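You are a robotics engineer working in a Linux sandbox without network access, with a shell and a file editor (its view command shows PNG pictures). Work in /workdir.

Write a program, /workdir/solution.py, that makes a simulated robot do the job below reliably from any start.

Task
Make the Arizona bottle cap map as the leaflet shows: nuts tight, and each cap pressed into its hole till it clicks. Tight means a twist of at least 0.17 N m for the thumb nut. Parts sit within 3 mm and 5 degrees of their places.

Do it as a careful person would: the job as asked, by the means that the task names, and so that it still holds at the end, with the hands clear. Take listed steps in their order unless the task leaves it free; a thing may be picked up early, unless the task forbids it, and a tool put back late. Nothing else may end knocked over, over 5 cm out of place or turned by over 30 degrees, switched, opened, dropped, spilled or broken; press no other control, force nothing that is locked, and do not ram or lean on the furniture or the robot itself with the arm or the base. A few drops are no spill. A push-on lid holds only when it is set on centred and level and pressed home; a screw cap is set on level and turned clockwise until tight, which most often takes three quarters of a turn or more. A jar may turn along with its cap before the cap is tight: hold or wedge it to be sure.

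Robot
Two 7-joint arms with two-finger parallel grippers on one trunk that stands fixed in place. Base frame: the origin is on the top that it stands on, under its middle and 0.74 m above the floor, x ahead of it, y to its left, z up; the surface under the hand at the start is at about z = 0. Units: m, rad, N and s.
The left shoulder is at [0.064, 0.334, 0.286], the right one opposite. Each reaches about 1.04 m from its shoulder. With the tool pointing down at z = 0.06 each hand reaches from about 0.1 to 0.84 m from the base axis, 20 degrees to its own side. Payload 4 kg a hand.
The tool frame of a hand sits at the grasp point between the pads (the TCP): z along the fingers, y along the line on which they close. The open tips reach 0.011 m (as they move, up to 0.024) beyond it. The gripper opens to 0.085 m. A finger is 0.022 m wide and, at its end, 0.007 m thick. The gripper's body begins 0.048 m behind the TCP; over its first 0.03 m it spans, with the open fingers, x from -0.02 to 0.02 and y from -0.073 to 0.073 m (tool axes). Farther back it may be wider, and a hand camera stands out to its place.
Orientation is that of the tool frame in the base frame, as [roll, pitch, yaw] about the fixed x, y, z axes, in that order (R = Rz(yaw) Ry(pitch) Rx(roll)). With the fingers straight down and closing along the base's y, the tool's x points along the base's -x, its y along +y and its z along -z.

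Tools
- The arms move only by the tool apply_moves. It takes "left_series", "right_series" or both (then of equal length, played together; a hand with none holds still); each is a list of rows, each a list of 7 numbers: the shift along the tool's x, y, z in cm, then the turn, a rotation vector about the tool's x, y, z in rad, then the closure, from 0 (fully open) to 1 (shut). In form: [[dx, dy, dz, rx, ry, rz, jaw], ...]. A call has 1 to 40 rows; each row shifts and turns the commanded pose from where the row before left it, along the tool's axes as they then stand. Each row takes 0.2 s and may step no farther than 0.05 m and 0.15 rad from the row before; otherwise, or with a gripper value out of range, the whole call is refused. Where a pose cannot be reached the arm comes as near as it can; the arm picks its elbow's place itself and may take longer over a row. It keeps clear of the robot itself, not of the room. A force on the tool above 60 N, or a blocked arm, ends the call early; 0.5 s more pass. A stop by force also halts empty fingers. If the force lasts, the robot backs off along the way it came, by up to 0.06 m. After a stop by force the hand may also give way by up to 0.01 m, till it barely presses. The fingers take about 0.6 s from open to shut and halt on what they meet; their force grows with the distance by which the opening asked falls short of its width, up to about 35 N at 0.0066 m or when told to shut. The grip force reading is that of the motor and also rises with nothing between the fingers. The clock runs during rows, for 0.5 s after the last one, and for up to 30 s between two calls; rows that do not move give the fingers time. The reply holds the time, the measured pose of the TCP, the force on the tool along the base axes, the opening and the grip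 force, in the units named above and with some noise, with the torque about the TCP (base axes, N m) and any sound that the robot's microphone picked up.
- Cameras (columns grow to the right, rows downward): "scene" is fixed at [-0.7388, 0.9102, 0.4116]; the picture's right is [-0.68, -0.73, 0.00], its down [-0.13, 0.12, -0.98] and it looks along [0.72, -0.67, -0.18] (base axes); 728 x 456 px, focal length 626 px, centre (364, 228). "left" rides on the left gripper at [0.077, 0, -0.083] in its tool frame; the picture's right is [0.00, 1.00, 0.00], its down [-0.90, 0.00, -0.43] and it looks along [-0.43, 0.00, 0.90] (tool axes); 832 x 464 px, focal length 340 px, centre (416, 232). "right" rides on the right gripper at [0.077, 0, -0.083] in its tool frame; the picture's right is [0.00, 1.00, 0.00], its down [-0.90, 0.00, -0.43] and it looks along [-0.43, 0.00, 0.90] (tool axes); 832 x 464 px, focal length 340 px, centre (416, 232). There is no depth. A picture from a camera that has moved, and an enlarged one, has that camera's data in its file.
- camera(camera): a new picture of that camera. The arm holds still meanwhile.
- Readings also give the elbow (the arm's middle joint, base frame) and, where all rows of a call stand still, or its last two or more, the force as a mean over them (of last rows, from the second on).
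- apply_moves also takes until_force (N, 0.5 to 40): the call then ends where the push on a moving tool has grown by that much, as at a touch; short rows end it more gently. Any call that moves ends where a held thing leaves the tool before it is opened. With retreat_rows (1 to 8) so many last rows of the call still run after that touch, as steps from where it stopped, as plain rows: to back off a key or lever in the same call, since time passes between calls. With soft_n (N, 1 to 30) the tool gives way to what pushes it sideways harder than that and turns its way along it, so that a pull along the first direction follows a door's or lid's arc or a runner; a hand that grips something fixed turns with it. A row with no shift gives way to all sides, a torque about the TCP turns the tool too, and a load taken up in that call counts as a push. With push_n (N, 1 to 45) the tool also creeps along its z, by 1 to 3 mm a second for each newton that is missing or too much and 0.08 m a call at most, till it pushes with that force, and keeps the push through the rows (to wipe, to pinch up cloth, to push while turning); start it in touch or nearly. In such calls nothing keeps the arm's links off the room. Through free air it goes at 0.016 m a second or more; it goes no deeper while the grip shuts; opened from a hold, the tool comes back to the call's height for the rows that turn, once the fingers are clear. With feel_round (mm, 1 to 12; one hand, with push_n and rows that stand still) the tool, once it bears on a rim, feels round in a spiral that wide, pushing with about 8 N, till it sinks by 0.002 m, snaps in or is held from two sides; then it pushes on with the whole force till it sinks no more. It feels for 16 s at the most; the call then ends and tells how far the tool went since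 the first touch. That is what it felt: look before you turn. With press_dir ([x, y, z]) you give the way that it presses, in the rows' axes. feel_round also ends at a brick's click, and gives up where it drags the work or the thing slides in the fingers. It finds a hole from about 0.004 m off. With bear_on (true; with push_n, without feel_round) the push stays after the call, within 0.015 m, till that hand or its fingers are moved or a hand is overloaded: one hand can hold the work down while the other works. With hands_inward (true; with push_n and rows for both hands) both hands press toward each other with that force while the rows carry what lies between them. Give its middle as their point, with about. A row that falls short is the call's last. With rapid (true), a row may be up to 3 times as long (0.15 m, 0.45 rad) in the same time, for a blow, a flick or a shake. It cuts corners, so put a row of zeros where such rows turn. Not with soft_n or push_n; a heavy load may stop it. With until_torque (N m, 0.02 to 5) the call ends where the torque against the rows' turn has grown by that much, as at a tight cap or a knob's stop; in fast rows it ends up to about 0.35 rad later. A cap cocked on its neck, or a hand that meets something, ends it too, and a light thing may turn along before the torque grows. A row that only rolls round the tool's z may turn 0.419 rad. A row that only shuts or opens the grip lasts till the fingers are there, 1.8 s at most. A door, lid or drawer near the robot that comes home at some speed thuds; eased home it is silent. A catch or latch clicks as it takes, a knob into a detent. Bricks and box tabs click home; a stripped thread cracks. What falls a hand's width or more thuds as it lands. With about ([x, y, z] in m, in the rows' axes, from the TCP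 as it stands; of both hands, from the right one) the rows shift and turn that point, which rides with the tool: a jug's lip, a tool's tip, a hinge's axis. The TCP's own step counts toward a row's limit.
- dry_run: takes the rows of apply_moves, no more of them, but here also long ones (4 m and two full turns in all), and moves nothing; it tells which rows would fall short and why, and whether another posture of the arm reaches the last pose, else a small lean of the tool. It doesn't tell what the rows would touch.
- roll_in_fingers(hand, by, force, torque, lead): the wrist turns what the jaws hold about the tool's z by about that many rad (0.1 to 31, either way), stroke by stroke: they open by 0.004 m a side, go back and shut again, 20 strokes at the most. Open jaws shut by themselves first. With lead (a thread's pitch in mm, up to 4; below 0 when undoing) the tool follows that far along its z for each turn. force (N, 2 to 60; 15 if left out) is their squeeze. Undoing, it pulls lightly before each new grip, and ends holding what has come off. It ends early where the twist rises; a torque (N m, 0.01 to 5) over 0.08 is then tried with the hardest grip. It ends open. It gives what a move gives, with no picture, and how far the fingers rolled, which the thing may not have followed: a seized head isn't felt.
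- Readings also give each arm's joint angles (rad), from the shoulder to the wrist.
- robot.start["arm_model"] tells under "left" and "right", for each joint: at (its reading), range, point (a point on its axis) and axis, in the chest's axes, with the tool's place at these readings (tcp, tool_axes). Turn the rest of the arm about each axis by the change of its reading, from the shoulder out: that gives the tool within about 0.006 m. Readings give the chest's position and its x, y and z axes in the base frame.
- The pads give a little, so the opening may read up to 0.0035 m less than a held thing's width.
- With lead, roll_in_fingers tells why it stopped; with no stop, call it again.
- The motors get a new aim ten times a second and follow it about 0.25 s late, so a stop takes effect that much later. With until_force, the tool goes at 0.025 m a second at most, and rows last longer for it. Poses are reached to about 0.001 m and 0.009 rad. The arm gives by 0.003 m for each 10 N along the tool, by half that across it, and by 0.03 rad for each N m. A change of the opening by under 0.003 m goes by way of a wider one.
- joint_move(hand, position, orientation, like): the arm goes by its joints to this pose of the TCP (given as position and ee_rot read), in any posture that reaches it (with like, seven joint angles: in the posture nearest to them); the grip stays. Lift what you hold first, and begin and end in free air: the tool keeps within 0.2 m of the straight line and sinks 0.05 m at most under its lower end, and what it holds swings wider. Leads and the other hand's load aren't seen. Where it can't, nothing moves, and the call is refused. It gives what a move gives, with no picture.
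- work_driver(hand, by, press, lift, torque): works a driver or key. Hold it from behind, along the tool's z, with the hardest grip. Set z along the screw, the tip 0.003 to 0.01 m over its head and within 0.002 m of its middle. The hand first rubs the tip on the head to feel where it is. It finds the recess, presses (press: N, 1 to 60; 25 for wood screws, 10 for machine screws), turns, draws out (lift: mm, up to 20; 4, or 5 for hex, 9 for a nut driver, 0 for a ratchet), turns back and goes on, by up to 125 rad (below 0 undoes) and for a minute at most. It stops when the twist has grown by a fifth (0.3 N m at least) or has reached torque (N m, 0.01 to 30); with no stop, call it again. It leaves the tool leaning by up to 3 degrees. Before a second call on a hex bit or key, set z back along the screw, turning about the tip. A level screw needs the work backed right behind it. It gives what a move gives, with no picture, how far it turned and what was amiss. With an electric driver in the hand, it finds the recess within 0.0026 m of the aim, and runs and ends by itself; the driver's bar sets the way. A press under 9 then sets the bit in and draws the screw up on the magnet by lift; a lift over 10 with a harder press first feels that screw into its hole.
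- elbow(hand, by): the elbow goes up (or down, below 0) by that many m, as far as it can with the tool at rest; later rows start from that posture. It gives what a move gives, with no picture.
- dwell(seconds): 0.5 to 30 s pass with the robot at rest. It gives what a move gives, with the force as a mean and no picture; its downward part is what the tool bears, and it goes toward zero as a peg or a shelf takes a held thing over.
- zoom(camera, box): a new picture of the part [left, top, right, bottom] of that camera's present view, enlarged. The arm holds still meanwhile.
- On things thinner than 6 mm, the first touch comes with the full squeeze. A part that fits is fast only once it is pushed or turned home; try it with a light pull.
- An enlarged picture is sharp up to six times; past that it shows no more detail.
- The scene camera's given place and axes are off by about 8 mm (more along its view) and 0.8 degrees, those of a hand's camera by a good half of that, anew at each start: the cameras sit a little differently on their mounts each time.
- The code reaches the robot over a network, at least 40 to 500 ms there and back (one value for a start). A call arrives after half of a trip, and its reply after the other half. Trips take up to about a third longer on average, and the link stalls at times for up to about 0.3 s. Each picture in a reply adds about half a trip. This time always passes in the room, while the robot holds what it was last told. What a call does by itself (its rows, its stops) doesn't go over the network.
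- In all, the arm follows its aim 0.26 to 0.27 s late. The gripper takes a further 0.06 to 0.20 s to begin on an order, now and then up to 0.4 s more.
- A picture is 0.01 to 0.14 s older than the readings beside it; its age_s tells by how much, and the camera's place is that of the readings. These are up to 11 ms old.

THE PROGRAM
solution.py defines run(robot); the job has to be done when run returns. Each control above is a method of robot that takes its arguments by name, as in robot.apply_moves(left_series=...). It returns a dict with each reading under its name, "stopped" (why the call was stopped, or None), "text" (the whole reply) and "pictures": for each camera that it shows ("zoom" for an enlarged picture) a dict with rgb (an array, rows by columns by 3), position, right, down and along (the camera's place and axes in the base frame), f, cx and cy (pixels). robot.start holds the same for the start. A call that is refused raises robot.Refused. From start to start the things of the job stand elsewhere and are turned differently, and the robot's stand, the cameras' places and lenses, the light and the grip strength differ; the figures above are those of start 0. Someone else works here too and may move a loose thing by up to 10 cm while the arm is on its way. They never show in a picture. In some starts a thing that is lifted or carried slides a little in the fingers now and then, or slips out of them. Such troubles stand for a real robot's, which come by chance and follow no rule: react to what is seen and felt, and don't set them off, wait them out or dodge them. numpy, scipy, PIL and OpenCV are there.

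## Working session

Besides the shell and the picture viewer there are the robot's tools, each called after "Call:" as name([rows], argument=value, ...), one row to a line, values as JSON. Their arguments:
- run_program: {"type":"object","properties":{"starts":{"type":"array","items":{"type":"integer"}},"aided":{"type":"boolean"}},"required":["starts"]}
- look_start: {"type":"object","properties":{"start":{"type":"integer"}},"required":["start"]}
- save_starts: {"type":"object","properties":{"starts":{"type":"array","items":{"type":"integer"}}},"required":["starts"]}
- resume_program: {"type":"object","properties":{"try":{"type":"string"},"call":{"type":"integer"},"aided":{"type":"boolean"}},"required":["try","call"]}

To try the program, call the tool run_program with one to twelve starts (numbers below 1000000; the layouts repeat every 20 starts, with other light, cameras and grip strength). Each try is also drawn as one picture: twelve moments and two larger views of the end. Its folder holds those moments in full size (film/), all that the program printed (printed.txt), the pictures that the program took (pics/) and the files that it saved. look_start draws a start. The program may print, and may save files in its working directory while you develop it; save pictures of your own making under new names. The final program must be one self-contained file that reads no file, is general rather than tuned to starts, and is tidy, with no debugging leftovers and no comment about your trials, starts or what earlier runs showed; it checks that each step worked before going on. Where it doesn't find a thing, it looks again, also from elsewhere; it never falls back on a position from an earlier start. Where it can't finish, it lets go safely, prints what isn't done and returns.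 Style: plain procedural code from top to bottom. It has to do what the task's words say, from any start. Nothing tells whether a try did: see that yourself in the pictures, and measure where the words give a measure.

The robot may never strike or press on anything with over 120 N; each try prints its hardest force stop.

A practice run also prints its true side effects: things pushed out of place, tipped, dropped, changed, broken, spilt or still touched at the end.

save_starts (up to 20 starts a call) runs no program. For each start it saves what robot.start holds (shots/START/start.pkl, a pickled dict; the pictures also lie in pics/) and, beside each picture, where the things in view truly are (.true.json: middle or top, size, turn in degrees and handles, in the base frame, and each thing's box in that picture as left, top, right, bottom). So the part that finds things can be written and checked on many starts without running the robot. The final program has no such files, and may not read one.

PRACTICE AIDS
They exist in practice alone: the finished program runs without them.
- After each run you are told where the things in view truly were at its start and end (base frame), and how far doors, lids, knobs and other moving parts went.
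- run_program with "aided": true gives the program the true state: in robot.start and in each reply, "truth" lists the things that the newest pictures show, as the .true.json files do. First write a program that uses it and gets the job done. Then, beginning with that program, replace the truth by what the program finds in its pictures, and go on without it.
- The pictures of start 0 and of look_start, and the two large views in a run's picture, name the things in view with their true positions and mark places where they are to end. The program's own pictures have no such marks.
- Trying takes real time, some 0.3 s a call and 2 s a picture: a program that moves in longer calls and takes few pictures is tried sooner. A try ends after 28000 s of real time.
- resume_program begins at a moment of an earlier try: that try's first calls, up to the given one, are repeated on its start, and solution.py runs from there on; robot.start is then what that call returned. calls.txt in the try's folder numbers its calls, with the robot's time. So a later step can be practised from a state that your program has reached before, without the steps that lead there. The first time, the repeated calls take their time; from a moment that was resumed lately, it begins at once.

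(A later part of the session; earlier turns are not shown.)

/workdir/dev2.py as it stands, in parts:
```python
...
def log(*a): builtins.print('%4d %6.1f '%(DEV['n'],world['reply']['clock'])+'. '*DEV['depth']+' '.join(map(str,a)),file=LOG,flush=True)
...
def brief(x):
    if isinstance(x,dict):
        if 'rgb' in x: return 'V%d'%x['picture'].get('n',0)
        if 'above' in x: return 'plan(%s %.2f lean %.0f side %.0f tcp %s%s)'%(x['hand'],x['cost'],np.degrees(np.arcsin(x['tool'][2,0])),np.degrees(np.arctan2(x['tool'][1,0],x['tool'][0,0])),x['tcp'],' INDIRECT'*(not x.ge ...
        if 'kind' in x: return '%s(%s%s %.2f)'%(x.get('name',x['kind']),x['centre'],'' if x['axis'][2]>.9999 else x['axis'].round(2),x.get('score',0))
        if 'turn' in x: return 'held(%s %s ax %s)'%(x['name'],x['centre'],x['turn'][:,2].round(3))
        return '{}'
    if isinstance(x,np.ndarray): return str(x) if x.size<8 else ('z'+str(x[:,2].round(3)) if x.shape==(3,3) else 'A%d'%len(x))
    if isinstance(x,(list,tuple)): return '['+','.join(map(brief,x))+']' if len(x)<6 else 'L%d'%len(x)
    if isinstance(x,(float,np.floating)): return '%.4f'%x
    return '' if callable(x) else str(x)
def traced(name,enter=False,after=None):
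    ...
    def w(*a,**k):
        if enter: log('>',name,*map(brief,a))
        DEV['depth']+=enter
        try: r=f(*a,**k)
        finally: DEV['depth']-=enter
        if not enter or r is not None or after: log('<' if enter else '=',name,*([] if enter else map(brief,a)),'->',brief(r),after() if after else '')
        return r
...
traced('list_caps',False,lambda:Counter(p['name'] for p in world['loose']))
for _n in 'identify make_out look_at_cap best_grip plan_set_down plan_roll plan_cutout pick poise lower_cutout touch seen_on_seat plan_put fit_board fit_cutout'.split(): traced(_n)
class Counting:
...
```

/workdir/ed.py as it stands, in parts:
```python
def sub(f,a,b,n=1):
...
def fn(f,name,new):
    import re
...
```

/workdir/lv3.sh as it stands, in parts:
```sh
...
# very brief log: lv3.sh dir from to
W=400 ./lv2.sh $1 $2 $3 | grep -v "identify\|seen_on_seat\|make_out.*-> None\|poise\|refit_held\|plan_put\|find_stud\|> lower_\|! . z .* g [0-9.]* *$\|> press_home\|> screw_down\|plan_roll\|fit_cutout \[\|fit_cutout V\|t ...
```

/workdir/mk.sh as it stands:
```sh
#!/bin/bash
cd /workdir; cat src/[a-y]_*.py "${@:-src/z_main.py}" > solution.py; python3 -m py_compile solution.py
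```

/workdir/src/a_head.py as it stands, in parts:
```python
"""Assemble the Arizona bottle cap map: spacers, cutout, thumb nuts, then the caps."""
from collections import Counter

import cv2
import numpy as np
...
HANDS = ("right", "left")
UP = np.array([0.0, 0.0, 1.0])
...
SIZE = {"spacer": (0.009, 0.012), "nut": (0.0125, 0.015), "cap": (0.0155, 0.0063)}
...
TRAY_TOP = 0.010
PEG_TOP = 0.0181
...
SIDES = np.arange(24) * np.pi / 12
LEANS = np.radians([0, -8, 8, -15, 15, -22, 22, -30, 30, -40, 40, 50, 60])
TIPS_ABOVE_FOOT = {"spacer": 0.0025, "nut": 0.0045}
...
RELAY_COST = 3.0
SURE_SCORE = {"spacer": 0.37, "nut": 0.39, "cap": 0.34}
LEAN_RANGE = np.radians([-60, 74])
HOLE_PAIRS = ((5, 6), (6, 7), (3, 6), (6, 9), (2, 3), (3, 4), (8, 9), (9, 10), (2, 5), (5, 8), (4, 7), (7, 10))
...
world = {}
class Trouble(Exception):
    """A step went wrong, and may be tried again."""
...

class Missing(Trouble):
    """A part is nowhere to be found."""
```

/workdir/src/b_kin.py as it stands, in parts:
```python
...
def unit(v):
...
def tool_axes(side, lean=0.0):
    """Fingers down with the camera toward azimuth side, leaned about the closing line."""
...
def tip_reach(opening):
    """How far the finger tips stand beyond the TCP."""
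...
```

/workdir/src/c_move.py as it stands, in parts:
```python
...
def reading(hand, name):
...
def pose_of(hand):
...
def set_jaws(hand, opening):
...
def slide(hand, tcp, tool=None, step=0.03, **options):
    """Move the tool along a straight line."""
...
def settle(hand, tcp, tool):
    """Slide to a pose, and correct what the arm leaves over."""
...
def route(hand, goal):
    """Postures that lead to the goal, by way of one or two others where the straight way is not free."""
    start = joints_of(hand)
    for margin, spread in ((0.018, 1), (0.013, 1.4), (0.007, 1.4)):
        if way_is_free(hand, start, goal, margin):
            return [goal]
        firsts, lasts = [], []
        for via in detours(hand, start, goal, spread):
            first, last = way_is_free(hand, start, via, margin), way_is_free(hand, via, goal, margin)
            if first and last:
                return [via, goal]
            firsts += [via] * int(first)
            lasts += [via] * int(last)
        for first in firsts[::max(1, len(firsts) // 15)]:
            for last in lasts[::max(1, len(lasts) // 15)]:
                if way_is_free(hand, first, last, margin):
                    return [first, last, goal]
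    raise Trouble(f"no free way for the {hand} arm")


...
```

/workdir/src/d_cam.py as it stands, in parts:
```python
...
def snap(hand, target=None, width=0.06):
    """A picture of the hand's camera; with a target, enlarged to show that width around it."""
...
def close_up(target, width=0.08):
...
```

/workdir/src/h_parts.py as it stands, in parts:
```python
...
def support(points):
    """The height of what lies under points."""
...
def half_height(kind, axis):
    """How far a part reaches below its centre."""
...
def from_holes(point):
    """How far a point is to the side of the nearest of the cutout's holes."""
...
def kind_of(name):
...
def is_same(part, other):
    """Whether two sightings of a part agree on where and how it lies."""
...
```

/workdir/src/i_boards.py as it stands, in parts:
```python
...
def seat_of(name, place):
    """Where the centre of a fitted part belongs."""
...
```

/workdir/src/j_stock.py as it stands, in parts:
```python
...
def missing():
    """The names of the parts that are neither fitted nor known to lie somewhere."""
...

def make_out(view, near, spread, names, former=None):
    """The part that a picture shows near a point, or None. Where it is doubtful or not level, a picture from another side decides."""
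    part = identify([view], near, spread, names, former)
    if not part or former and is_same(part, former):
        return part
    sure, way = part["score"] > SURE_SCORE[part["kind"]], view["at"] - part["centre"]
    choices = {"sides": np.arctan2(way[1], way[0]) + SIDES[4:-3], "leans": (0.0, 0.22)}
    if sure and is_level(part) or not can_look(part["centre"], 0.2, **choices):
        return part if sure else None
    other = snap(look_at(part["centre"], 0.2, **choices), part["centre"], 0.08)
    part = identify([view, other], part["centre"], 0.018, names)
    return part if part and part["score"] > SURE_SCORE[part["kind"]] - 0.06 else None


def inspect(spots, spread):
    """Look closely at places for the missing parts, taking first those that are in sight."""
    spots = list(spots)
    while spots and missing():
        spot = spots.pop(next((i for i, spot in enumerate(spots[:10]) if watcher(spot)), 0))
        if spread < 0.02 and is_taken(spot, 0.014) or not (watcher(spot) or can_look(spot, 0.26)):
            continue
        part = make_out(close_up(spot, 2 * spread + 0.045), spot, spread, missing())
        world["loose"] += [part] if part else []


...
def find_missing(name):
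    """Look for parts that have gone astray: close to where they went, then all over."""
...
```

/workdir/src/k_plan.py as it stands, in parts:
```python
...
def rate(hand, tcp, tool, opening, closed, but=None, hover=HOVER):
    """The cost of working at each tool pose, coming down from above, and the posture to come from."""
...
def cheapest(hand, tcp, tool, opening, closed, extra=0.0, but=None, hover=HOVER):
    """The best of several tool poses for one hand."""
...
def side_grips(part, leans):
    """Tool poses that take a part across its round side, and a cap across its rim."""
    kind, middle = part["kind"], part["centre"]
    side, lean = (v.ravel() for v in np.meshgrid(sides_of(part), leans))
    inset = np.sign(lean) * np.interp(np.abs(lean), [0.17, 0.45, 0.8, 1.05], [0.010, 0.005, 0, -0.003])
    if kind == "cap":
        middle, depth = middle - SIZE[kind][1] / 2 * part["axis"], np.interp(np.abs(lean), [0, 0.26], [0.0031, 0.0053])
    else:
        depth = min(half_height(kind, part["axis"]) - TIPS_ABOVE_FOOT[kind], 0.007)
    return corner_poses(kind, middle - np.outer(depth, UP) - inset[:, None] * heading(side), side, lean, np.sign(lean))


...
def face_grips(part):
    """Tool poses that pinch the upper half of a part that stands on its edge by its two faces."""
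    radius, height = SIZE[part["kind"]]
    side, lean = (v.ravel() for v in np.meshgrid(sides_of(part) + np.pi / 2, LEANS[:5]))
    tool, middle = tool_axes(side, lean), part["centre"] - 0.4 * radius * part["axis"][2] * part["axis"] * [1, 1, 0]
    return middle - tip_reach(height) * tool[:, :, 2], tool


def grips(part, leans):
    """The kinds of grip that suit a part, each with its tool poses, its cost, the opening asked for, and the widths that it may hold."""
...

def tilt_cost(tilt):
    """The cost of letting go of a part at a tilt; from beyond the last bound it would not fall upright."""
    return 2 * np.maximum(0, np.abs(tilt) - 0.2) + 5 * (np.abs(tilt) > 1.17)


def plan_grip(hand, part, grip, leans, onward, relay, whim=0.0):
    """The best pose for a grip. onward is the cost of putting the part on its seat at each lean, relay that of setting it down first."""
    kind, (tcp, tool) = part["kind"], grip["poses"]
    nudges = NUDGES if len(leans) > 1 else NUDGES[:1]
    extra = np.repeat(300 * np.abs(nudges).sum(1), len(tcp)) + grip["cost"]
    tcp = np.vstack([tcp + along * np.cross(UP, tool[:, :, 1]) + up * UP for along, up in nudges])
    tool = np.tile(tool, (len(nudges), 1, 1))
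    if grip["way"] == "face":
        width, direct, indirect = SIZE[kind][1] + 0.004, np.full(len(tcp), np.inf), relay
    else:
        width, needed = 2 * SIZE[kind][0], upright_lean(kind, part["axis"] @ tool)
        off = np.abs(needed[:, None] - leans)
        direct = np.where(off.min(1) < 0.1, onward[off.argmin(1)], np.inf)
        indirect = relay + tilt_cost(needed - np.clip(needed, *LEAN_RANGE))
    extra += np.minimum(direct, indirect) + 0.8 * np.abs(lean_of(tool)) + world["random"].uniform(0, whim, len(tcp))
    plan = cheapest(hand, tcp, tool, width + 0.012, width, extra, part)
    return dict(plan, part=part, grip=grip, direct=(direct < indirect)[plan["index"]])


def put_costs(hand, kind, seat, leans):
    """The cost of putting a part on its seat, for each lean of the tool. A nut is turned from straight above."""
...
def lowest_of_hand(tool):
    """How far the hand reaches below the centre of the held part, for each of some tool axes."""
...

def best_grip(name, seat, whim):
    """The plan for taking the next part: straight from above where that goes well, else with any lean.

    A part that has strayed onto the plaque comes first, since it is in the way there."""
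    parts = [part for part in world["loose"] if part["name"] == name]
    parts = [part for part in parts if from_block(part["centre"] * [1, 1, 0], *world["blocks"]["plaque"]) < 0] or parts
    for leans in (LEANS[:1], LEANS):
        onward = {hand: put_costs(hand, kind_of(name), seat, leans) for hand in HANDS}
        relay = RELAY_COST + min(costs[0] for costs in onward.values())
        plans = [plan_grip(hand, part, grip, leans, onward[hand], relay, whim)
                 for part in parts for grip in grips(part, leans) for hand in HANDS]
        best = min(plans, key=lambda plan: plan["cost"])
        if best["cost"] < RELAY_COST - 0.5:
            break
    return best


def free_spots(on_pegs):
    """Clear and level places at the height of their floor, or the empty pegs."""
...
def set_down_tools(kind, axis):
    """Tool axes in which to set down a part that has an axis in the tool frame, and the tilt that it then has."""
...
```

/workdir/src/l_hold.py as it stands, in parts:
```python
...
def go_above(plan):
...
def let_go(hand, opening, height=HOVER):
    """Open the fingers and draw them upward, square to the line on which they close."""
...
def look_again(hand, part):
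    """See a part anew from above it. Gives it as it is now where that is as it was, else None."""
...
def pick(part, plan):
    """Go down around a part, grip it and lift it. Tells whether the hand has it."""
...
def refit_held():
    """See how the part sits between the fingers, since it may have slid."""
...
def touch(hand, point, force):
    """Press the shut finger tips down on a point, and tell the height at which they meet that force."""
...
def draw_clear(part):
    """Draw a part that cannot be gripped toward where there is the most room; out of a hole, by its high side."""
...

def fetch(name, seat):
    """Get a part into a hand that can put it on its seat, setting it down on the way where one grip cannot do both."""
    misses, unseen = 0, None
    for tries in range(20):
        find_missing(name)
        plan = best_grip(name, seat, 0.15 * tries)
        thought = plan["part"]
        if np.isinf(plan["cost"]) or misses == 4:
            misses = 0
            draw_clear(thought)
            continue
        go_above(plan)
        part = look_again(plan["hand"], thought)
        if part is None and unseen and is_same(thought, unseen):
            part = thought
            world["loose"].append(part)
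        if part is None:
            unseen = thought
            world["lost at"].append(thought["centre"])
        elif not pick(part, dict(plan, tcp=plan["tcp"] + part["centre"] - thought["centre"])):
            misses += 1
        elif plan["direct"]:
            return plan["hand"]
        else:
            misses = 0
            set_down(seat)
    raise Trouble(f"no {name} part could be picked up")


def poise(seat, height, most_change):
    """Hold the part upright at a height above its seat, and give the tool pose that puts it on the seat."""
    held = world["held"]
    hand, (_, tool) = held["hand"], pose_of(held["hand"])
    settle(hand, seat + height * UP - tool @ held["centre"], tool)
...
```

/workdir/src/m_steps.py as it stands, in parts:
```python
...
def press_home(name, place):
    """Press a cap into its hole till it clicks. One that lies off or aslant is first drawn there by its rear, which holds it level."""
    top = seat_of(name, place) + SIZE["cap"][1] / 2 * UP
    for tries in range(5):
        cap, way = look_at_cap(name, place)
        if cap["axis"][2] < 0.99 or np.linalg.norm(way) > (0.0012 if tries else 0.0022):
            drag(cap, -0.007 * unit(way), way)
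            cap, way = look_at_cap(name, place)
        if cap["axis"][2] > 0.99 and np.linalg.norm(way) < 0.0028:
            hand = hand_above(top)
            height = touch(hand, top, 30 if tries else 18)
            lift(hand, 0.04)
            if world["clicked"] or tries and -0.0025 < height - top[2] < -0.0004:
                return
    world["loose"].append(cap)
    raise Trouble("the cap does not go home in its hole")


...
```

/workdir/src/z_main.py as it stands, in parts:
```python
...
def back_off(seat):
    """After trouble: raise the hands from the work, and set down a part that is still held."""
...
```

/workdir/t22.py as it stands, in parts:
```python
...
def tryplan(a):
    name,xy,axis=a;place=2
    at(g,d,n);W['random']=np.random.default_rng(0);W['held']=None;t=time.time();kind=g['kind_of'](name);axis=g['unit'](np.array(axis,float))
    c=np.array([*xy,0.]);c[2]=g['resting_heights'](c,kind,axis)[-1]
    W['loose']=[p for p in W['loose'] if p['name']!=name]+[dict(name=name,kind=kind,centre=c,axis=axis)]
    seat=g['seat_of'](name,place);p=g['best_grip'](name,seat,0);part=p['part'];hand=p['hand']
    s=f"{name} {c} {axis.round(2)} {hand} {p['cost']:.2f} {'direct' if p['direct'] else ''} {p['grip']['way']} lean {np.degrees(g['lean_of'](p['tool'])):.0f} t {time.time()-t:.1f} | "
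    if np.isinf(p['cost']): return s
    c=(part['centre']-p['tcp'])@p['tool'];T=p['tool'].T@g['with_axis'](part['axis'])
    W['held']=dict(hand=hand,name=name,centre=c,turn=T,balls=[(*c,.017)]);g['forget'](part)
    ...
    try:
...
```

```bash
cd /workdir; cat > /tmp/p1.py <<'E'
from ed import *
sub('a_head.py','LEAN_RANGE = np.radians([-60, 74])','LEAN_RANGE = np.radians([-48, 58])\nWIPE_HEIGHT = 0.0098\nWIPE_LENGTH = 0.024\nWIPE_SQUEEZE = 0.0302\nWIPE_TILTS = (0.7, 2.05)')
sub('a_head.py','SURE_SCORE = {"spacer": 0.37, "nut": 0.39, "cap": 0.34}','SURE_SCORE = {"spacer": 0.37, "nut": 0.39, "cap": 0.34}\nSURE_ON_EDGE = 0.42')
sub('a_head.py','class Missing(Trouble):','class NoWay(Trouble):\n    """No free way leads to a posture."""\n\n\nclass Missing(Trouble):')
sub('c_move.py','raise Trouble(f"no free way','raise NoWay(f"no free way')
sub('j_stock.py','''    return part if part and part["score"] > SURE_SCORE[part["kind"]] - 0.06 else None
''','''    return part if part and part["score"] > least_score(part) else None
''')
sub('j_stock.py','def make_out(','''def least_score(part):
    """The score that two pictures must give a part. It is high for a nut or cap on its edge, which a board's edge can mimic."""
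    on_edge = part["kind"] != "spacer" and abs(part["axis"][2]) < 0.55 and from_holes(part["centre"]) > 0.012
    return SURE_ON_EDGE if on_edge else SURE_SCORE[part["kind"]] - 0.06


def make_out(''')
sub('j_stock.py','''        part = make_out(close_up(spot, 2 * spread + 0.045), spot, spread, missing())
        world["loose"] += [part] if part else []
''','''        with suppress(NoWay):
            part = make_out(close_up(spot, 2 * spread + 0.045), spot, spread, missing())
            world["loose"] += [part] if part else []
''')
sub('a_head.py','from collections import Counter\n','from collections import Counter\nfrom contextlib import suppress\n')
sub('k_plan.py','depth = min(half_height(kind, part["axis"]) - TIPS_ABOVE_FOOT[kind], 0.007)','depth = min(half_height(kind, part["axis"]) - TIPS_ABOVE_FOOT[kind], 0.007, middle[2] - support(middle) - 0.002)')
sub('k_plan.py','''    return middle - tip_reach(height) * tool[:, :, 2], tool
''','''    middle[2] = max(middle[2], support(middle) + 0.002)
    return middle - tip_reach(height) * tool[:, :, 2], tool
''')
fn('k_plan.py','tilt_cost','''
def tilt_cost(tilt, most):
    """The cost of setting a part down at a tilt; from beyond most it would not end upright."""
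    return 2 * np.maximum(0, np.abs(tilt) - 0.2) + 5 * (np.abs(tilt) > most)
''')
sub('k_plan.py','indirect = relay + tilt_cost(needed - np.clip(needed, *LEAN_RANGE))','indirect = relay + tilt_cost(needed - np.clip(needed, *LEAN_RANGE), WIPE_TILTS[1] - 0.1)')
sub('k_plan.py','def best_grip(name, seat, whim):','def best_grip(name, seat, misses, whim):')
sub('k_plan.py','''    A part that has strayed onto the plaque comes first, since it is in the way there."""''','''    A part that has strayed onto the plaque comes first, since it is in the way there. A grip that has missed costs more."""''')
sub('k_plan.py','''        relay = RELAY_COST + min(costs[0] for costs in onward.values())
        plans = [plan_grip(hand, part, grip, leans, onward[hand], relay, whim)
''','''        relay = RELAY_COST + min(2, *(costs[0] for costs in onward.values()))
        plans = [plan_grip(hand, part, dict(grip, cost=grip["cost"] + 1.25 * misses.count(grip["way"])), leans, onward[hand], relay, whim)
''')
fn('k_plan.py','plan_set_down','''
def ways_down(kind, axis, on_pegs):
    """For a part with an axis in the tool frame: tool axes, its tilts, its centres from the spot, the wipes that lead there, and costs.

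    A cap turns about the line between the fingers, so wiping its lower edge across a peg brings it toward upright."""
    tool, tilt = set_down_tools(kind, axis)
    axes, lowest = tool @ axis, 0.002 + lowest_of_hand(tool)
    if on_pegs:
        radius, height = SIZE[kind]
        centres = np.outer(np.minimum(radius * np.sin(tilt), WIPE_HEIGHT), UP) + height / 2 * axes
        lifts = np.maximum(0, lowest + TRAY_TOP - PEG_TOP - centres[:, 2])
        wipes = -WIPE_LENGTH * unit(axes * [1, 1, 0]) * (tilt > WIPE_TILTS[0])[:, None]
        costs = tilt_cost(tilt, WIPE_TILTS[1])
    else:
        centres = np.outer([half_height(kind, one) for one in axes], UP)
        lifts, wipes, costs = np.maximum(0, lowest - centres[:, 2]), 0 * axes, 2 + tilt_cost(tilt, 1.17)
    return tool, tilt, centres + np.outer(lifts, UP), wipes, costs + 150 * lifts


def plans_to_set_down(seat):
    """Plans for setting the held part down as upright as may be, where it can be taken again for its seat; the best first."""
    held = world["held"]
    hand, kind, axis = held["hand"], kind_of(held["name"]), held["turn"][:, 2]
    width, onward = reading(hand, "gripper_width"), {name: put_costs(name, kind, seat, LEANS[:1]) for name in HANDS}
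    plans = []
    for on_pegs in (True, False) if kind == "cap" and abs(axis[1]) < 0.7 else (False,):
        tool, tilt, centres, wipes, costs = ways_down(kind, axis, on_pegs)
        spots = sorted(free_spots(on_pegs), key=lambda spot: np.linalg.norm(spot[:2] - [0.33, seat[1] - 0.15]))
        for spot in spots[::max(1, len(spots) // 20)]:
            tcp = spot + centres - tool @ held["centre"]
            at_end = rate(hand, tcp, tool, width + 0.01, width)[0] if wipes.any() else 0
            plan = cheapest(hand, tcp - wipes, tool, width + 0.01, width, costs + at_end / 2)
            if np.isfinite(plan["cost"]):
                part = {"name": held["name"], "kind": kind, "centre": spot + half_height(kind, UP) * UP, "axis": UP}
                clear_of_floor = dict(part, centre=spot + 0.01 * UP)
                again = min(plan_grip(name, clear_of_floor, grips(clear_of_floor, LEANS[:1])[0], LEANS[:1], onward[name], 6)["cost"]
                            for name in HANDS)
                cost = plan["cost"] + min(again, 6) + 2 * np.linalg.norm(plan["tcp"] - pose_of(hand)[0])
                plans.append(dict(plan, part=part, tilt=tilt[plan["index"]], wipe=wipes[plan["index"]], cost=cost))
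    return sorted(plans, key=lambda plan: plan["cost"])
''')
fn('l_hold.py','set_down','''
def go_above_any(plans):
    """Go above the first of some plans to which there is a free way, and give that plan."""
    for plan in plans:
        with suppress(NoWay):
            go_above(plan)
            return plan
    raise Trouble("there is no free place within reach")


def set_down(seat):
    """Set the held part down so that it can be taken anew."""
    refit_held()
    plan = go_above_any(plans_to_set_down(seat))
    hand, tcp, tool = plan["hand"], plan["tcp"], plan["tool"]
    settle(hand, tcp + 0.014 * UP, tool)
    if plan["wipe"].any():
        slide(hand, tcp, tool, step=0.002, until_force=3)
        settle(hand, tcp, tool)
        world["held"] = None
        set_jaws(hand, WIPE_SQUEEZE)
        slide(hand, tcp + plan["wipe"], tool, step=0.0015, until_force=12)
        tcp = pose_of(hand)[0] - 0.0025 * UP
    slide(hand, tcp - 0.0015 * UP, tool, step=0.0015, until_force=3)
    if plan["tilt"] < 0.3:
        world["loose"].append(plan["part"])
    else:
        world["lost at"].append(plan["part"]["centre"])
    let_go(hand, plan["opening"])
''')
fn('l_hold.py','fetch','''
def fetch(name, seat):
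    """Get a part into a hand that can put it on its seat, setting it down on the way where one grip cannot do both."""
    misses, unseen = [], None
    for tries in range(20):
        find_missing(name)
        plan = best_grip(name, seat, misses, 0.15 * tries)
        thought = plan["part"]
        if np.isinf(plan["cost"]) or len(misses) == 4:
            misses = []
            draw_clear(thought)
            continue
        try:
            go_above(plan)
        except NoWay:
            misses.append(plan["grip"]["way"])
            continue
        part = look_again(plan["hand"], thought)
        if part is None and unseen and is_same(thought, unseen):
            part = thought
            world["loose"].append(part)
        if part is None:
            unseen = thought
            world["lost at"].append(thought["centre"])
        elif not pick(part, dict(plan, tcp=plan["tcp"] + part["centre"] - thought["centre"])):
            misses.append(plan["grip"]["way"])
        elif plan["direct"]:
            return plan["hand"]
        else:
            misses = []
            set_down(seat)
    raise Trouble(f"no {name} part could be picked up")
''')
sub('m_steps.py','touch(hand, top, 30 if tries else 18)','touch(hand, top, 30 if tries and not world["clicked"] else 18)')
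sub('dev2.py',"best_grip plan_set_down plan_roll","best_grip go_above_any plan_roll")
sub('dev2.py',"if not enter or r is not None or after: log('<' if enter else '=',name,*([] if enter else map(brief,a))","if not enter or r is not None or after: log('<' if enter else '=',name,*([] if enter or name=='go_above_any' else map(brief,a))")
sub('dev2.py',"if isinstance(x.get('grip'),dict) else ''))","if isinstance(x.get('grip'),dict) else ' tilt %.0f%s'%(np.degrees(x['tilt']),' WIPE'*int(x['wipe'].any())) if 'tilt' in x else ''))")
E
./py /tmp/p1.py; sed -i "s/g\['best_grip'\](name,seat,0)/g['best_grip'](name,seat,[],0)/; s/q=g\['plan_set_down'\](seat);return s+f\"down /q=g['plans_to_set_down'](seat)[0];return s+f\"down {'WIPE' if q['wipe'].any() else ''} /" t22.py; sed -i 's/s\/plan_set_down \\\[\[^\]\]\*\\\] ->\/down\//s\/go_above_any *->\/down\//' lv3.sh; grep -o "go_above_any[^;]*" lv3.sh; sed -i 's/s\/best_grip \[a-z\]+ \\\[\[^\]\]\*\\\] \[0-9.\]+ -> /s\/best_grip .* -> /' lv2.sh; grep -o "best_grip[^;]*" lv2.sh; ./mk.sh; python3 und.py; time python3 t22.py
```

```text
go_above_any *->/down/
best_grip .* -> /grip /
unused ['run']
{'tray': array([ 0.282, -0.258,  0.   ]), 'rest': array([ 0.249,  0.303, -1.501]), 'plaque': array([ 0.2837,  0.0485, -1.5744]), 'cutout': array([ 0.2893,  0.05  , -1.5744])} (array([0.435, 0.043, 0.   ]), 0.215)
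white [ 0.3    -0.13    0.0212] [ 0.  0. -1.] left 6.41  side lean -40 t 1.5 | down WIPE 3.45 [ 0.2578 -0.2818  0.028 ] lean 52 tilt 88 t 9.6
white [ 0.3    -0.13    0.0212] [0. 0. 1.] left 1.02 direct side lean -22 t 1.6 | put 0.13 [0.3453 0.0851 0.0648]
white [0.14   0.     0.0231] [ 0.  0. -1.] right 6.82  side lean -40 t 2.3 | down WIPE 3.98 [ 0.2646 -0.1554  0.0275] lean 44 tilt 96 t 11.1
white [0.14   0.     0.0231] [0. 0. 1.] right 2.25 direct skirt lean -23 t 1.7 | put 0.10 [0.3454 0.0901 0.0652]
white [ 0.46   -0.06    0.0031] [ 0.  0. -1.] right inf  side lean 0 t 1.2 | 
white [ 0.46   -0.06    0.0031] [0. 0. 1.] right inf direct side lean 0 t 1.3 | 
white [ 0.2    -0.3     0.0131] [ 0.  0. -1.] right 6.43  side lean -40 t 2.7 | down WIPE 3.67 [ 0.2578 -0.2818  0.028 ] lean 52 tilt 88 t 11.4
white [ 0.2    -0.3     0.0131] [0. 0. 1.] left 2.14 direct skirt lean -23 t 1.7 | put 0.10 [0.3453 0.0896 0.0652]
white [0.17   0.2    0.0411] [ 0.  0. -1.] left 6.23  side lean -40 t 3.0 | down WIPE 4.10 [ 0.2578 -0.2818  0.028 ] lean 52 tilt 88 t 11.7
white [0.17   0.2    0.0411] [0. 0. 1.] right 2.09 direct skirt lean -23 t 1.7 | put 0.10 [0.3454 0.0901 0.0652]
white [0.2534 0.0368 0.039 ] [ 0.96  0.   -0.29] left 5.19  side lean -40 t 1.0 | down  1.25 [ 0.2523 -0.1319  0.0274] lean 44 tilt 23 t 9.7
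white [0.2534 0.0368 0.039 ] [0.  1.  0.1] right 5.51  face lean 0 t 0.7 | down  4.64 [ 0.485 -0.25   0.013] lean 0 tilt 44 t 6.7
white [0.2534 0.0368 0.039 ] [0.6 0.  0.8] right inf direct side lean 0 t 0.8 | 
white [0.2534 0.0368 0.039 ] [0.   0.3  0.95] left 2.73 direct skirt lean -6 t 0.8 | put 0.10 [0.3453 0.0887 0.0655]
white [0.2734 0.0568 0.0411] [0. 0. 1.] left 2.05 direct skirt lean -23 t 1.6 | put 0.10 [0.3453 0.0896 0.0652]
white [0.2734 0.0568 0.0411] [ 0.  0. -1.] left 6.21  side lean -40 t 2.5 | down WIPE 3.80 [ 0.2578 -0.2818  0.028 ] lean 52 tilt 88 t 11.2
nut [0.14   0.     0.0275] [ 0.  0. -1.] right 8.49  side lean -40 t 2.3 | down  17.37 [ 0.455  -0.22    0.0146] lean 44 tilt 96 t 9.5
nut [0.14   0.     0.0324] [1. 0. 0.] left 5.60  side lean -22 t 0.8 | down  9.68 [ 0.47  -0.25   0.013] lean 44 tilt 24 t 7.8
nut [0.14   0.     0.0324] [0. 1. 0.] left 7.21  face lean -8 t 0.7 | down  10.62 [ 0.5    -0.295   0.0137] lean 0 tilt 50 t 6.2
spacer [0.14  0.    0.026] [ 0.  0. -1.] right 5.23  side lean -8 t 2.8 | down  8.88 [ 0.455 -0.22   0.006] lean -8 tilt 180 t 7.9
spacer [0.14  0.    0.029] [1. 0. 0.] left 5.61  side lean -15 t 0.8 | down  10.08 [ 0.47  -0.25   0.012] lean 44 tilt 31 t 7.6
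spacer [0.14  0.    0.029] [0. 1. 0.] left 7.21  face lean -8 t 0.8 | down  11.06 [ 0.5    -0.295   0.0113] lean 0 tilt 50 t 6.2
nut [0.2534 0.0368 0.0324] [1. 0. 0.] left 5.40  side lean -22 t 0.5 | down  9.36 [ 0.47   -0.25    0.0116] lean 44 tilt 24 t 7.3
real	1m15.001s
user	2m11.473s
sys	0m1.082s
```

```bash
cd /workdir; cat > dev4.py <<'E'


# ======== flip experiment (dev only)
DEV.update(cap=900)
class Done(Exception): pass
_set_down,_best_grip=set_down,best_grip
def set_down(seat):
    global WIPE_SQUEEZE
    WIPE_SQUEEZE=DEV['R'].choice([.0302,.0302,.027]);log('SQUEEZE',WIPE_SQUEEZE)
    _set_down(seat);raise Done
_slide=slide
def slide(hand,tcp,tool=None,step=.03,**o):
    if o.get('until_force')==12:
        at=pose_of(hand)[0];p=(at+tcp)/2
        snap(hand,at+.02*tool[:,2],.07)
        r=_slide(hand,tcp,tool,step,**o);log('WIPED short %.4f'%np.linalg.norm(pose_of(hand)[0]-tcp),r[hand+'_contact_force'],r[hand+'_gripper_width'],r[hand+'_grasp_force'],r['stopped'])
        snap(hand,tcp+.02*tool[:,2],.07)
        return r
    return _slide(hand,tcp,tool,step,**o)
def best_grip(name,*a):
    others=[p for p in world['loose'] if p['name']==name and p['axis'][2]>.3]
    if len(others)==sum(p['name']==name for p in world['loose']): raise Done
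    for p in others: p['name']='x'
    try: return _best_grip(name,*a)
    finally:
        for p in others: p['name']=name
def assemble():
    R=DEV['R']=np.random.default_rng(int(abs(world['robot'].start['left_position'][0])*1e4))
    while world['reply']['clock']<560:
        try:
            caps=[p for p in world['loose'] if p['kind']=='cap' and p['axis'][2]==1 and p['centre'][2]>.02];part=caps[R.integers(len(caps))];name=part['name'];seat=seat_of(name,6)
            leans=np.radians([-30.]);plan=min((plan_grip(h,part,grips(part,leans)[0],leans,np.zeros(1),0) for h in HANDS),key=lambda p:p['cost'])
            if np.isinf(plan['cost']): continue
            go_above(plan);seen=look_again(plan['hand'],part)
            if not seen or not pick(seen,dict(plan,tcp=plan['tcp']+seen['centre']-part['centre'])): find_missing(name);continue
            hand=plan['hand'];P=[]
            for _ in range(12):
                spot=np.array([R.uniform(.2,.42),R.uniform(-.3,.15),0.]);spot[2]=max(support(spot)+.035,.055)
                tool=tool_axes(SIDES,1.25);P.append(cheapest(hand,spot-tool@world['held']['centre'],tool,.04,.03,hover=.03))
            p=go_above_any(sorted([p for p in P if np.isfinite(p['cost'])],key=lambda p:p['cost']));slide(hand,p['tcp']);log('DROP',p['tcp'])
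            world['lost at'].append(p['tcp']+p['tool']@world['held']['centre']);let_go(hand,.042)
            find_missing(name)
            for k in range(2):
                try: fetch(name,seat)
                except Done: find_missing(name)
                else: _set_down(seat);find_missing(name)
        except Trouble as t:
            log('TROUBLE',t)
            try: back_off(seat)
            except Done: pass
            find_missing(name)
E
./mk.sh src/z_main.py dev2.py dev4.py
```

```text
(no output)
```

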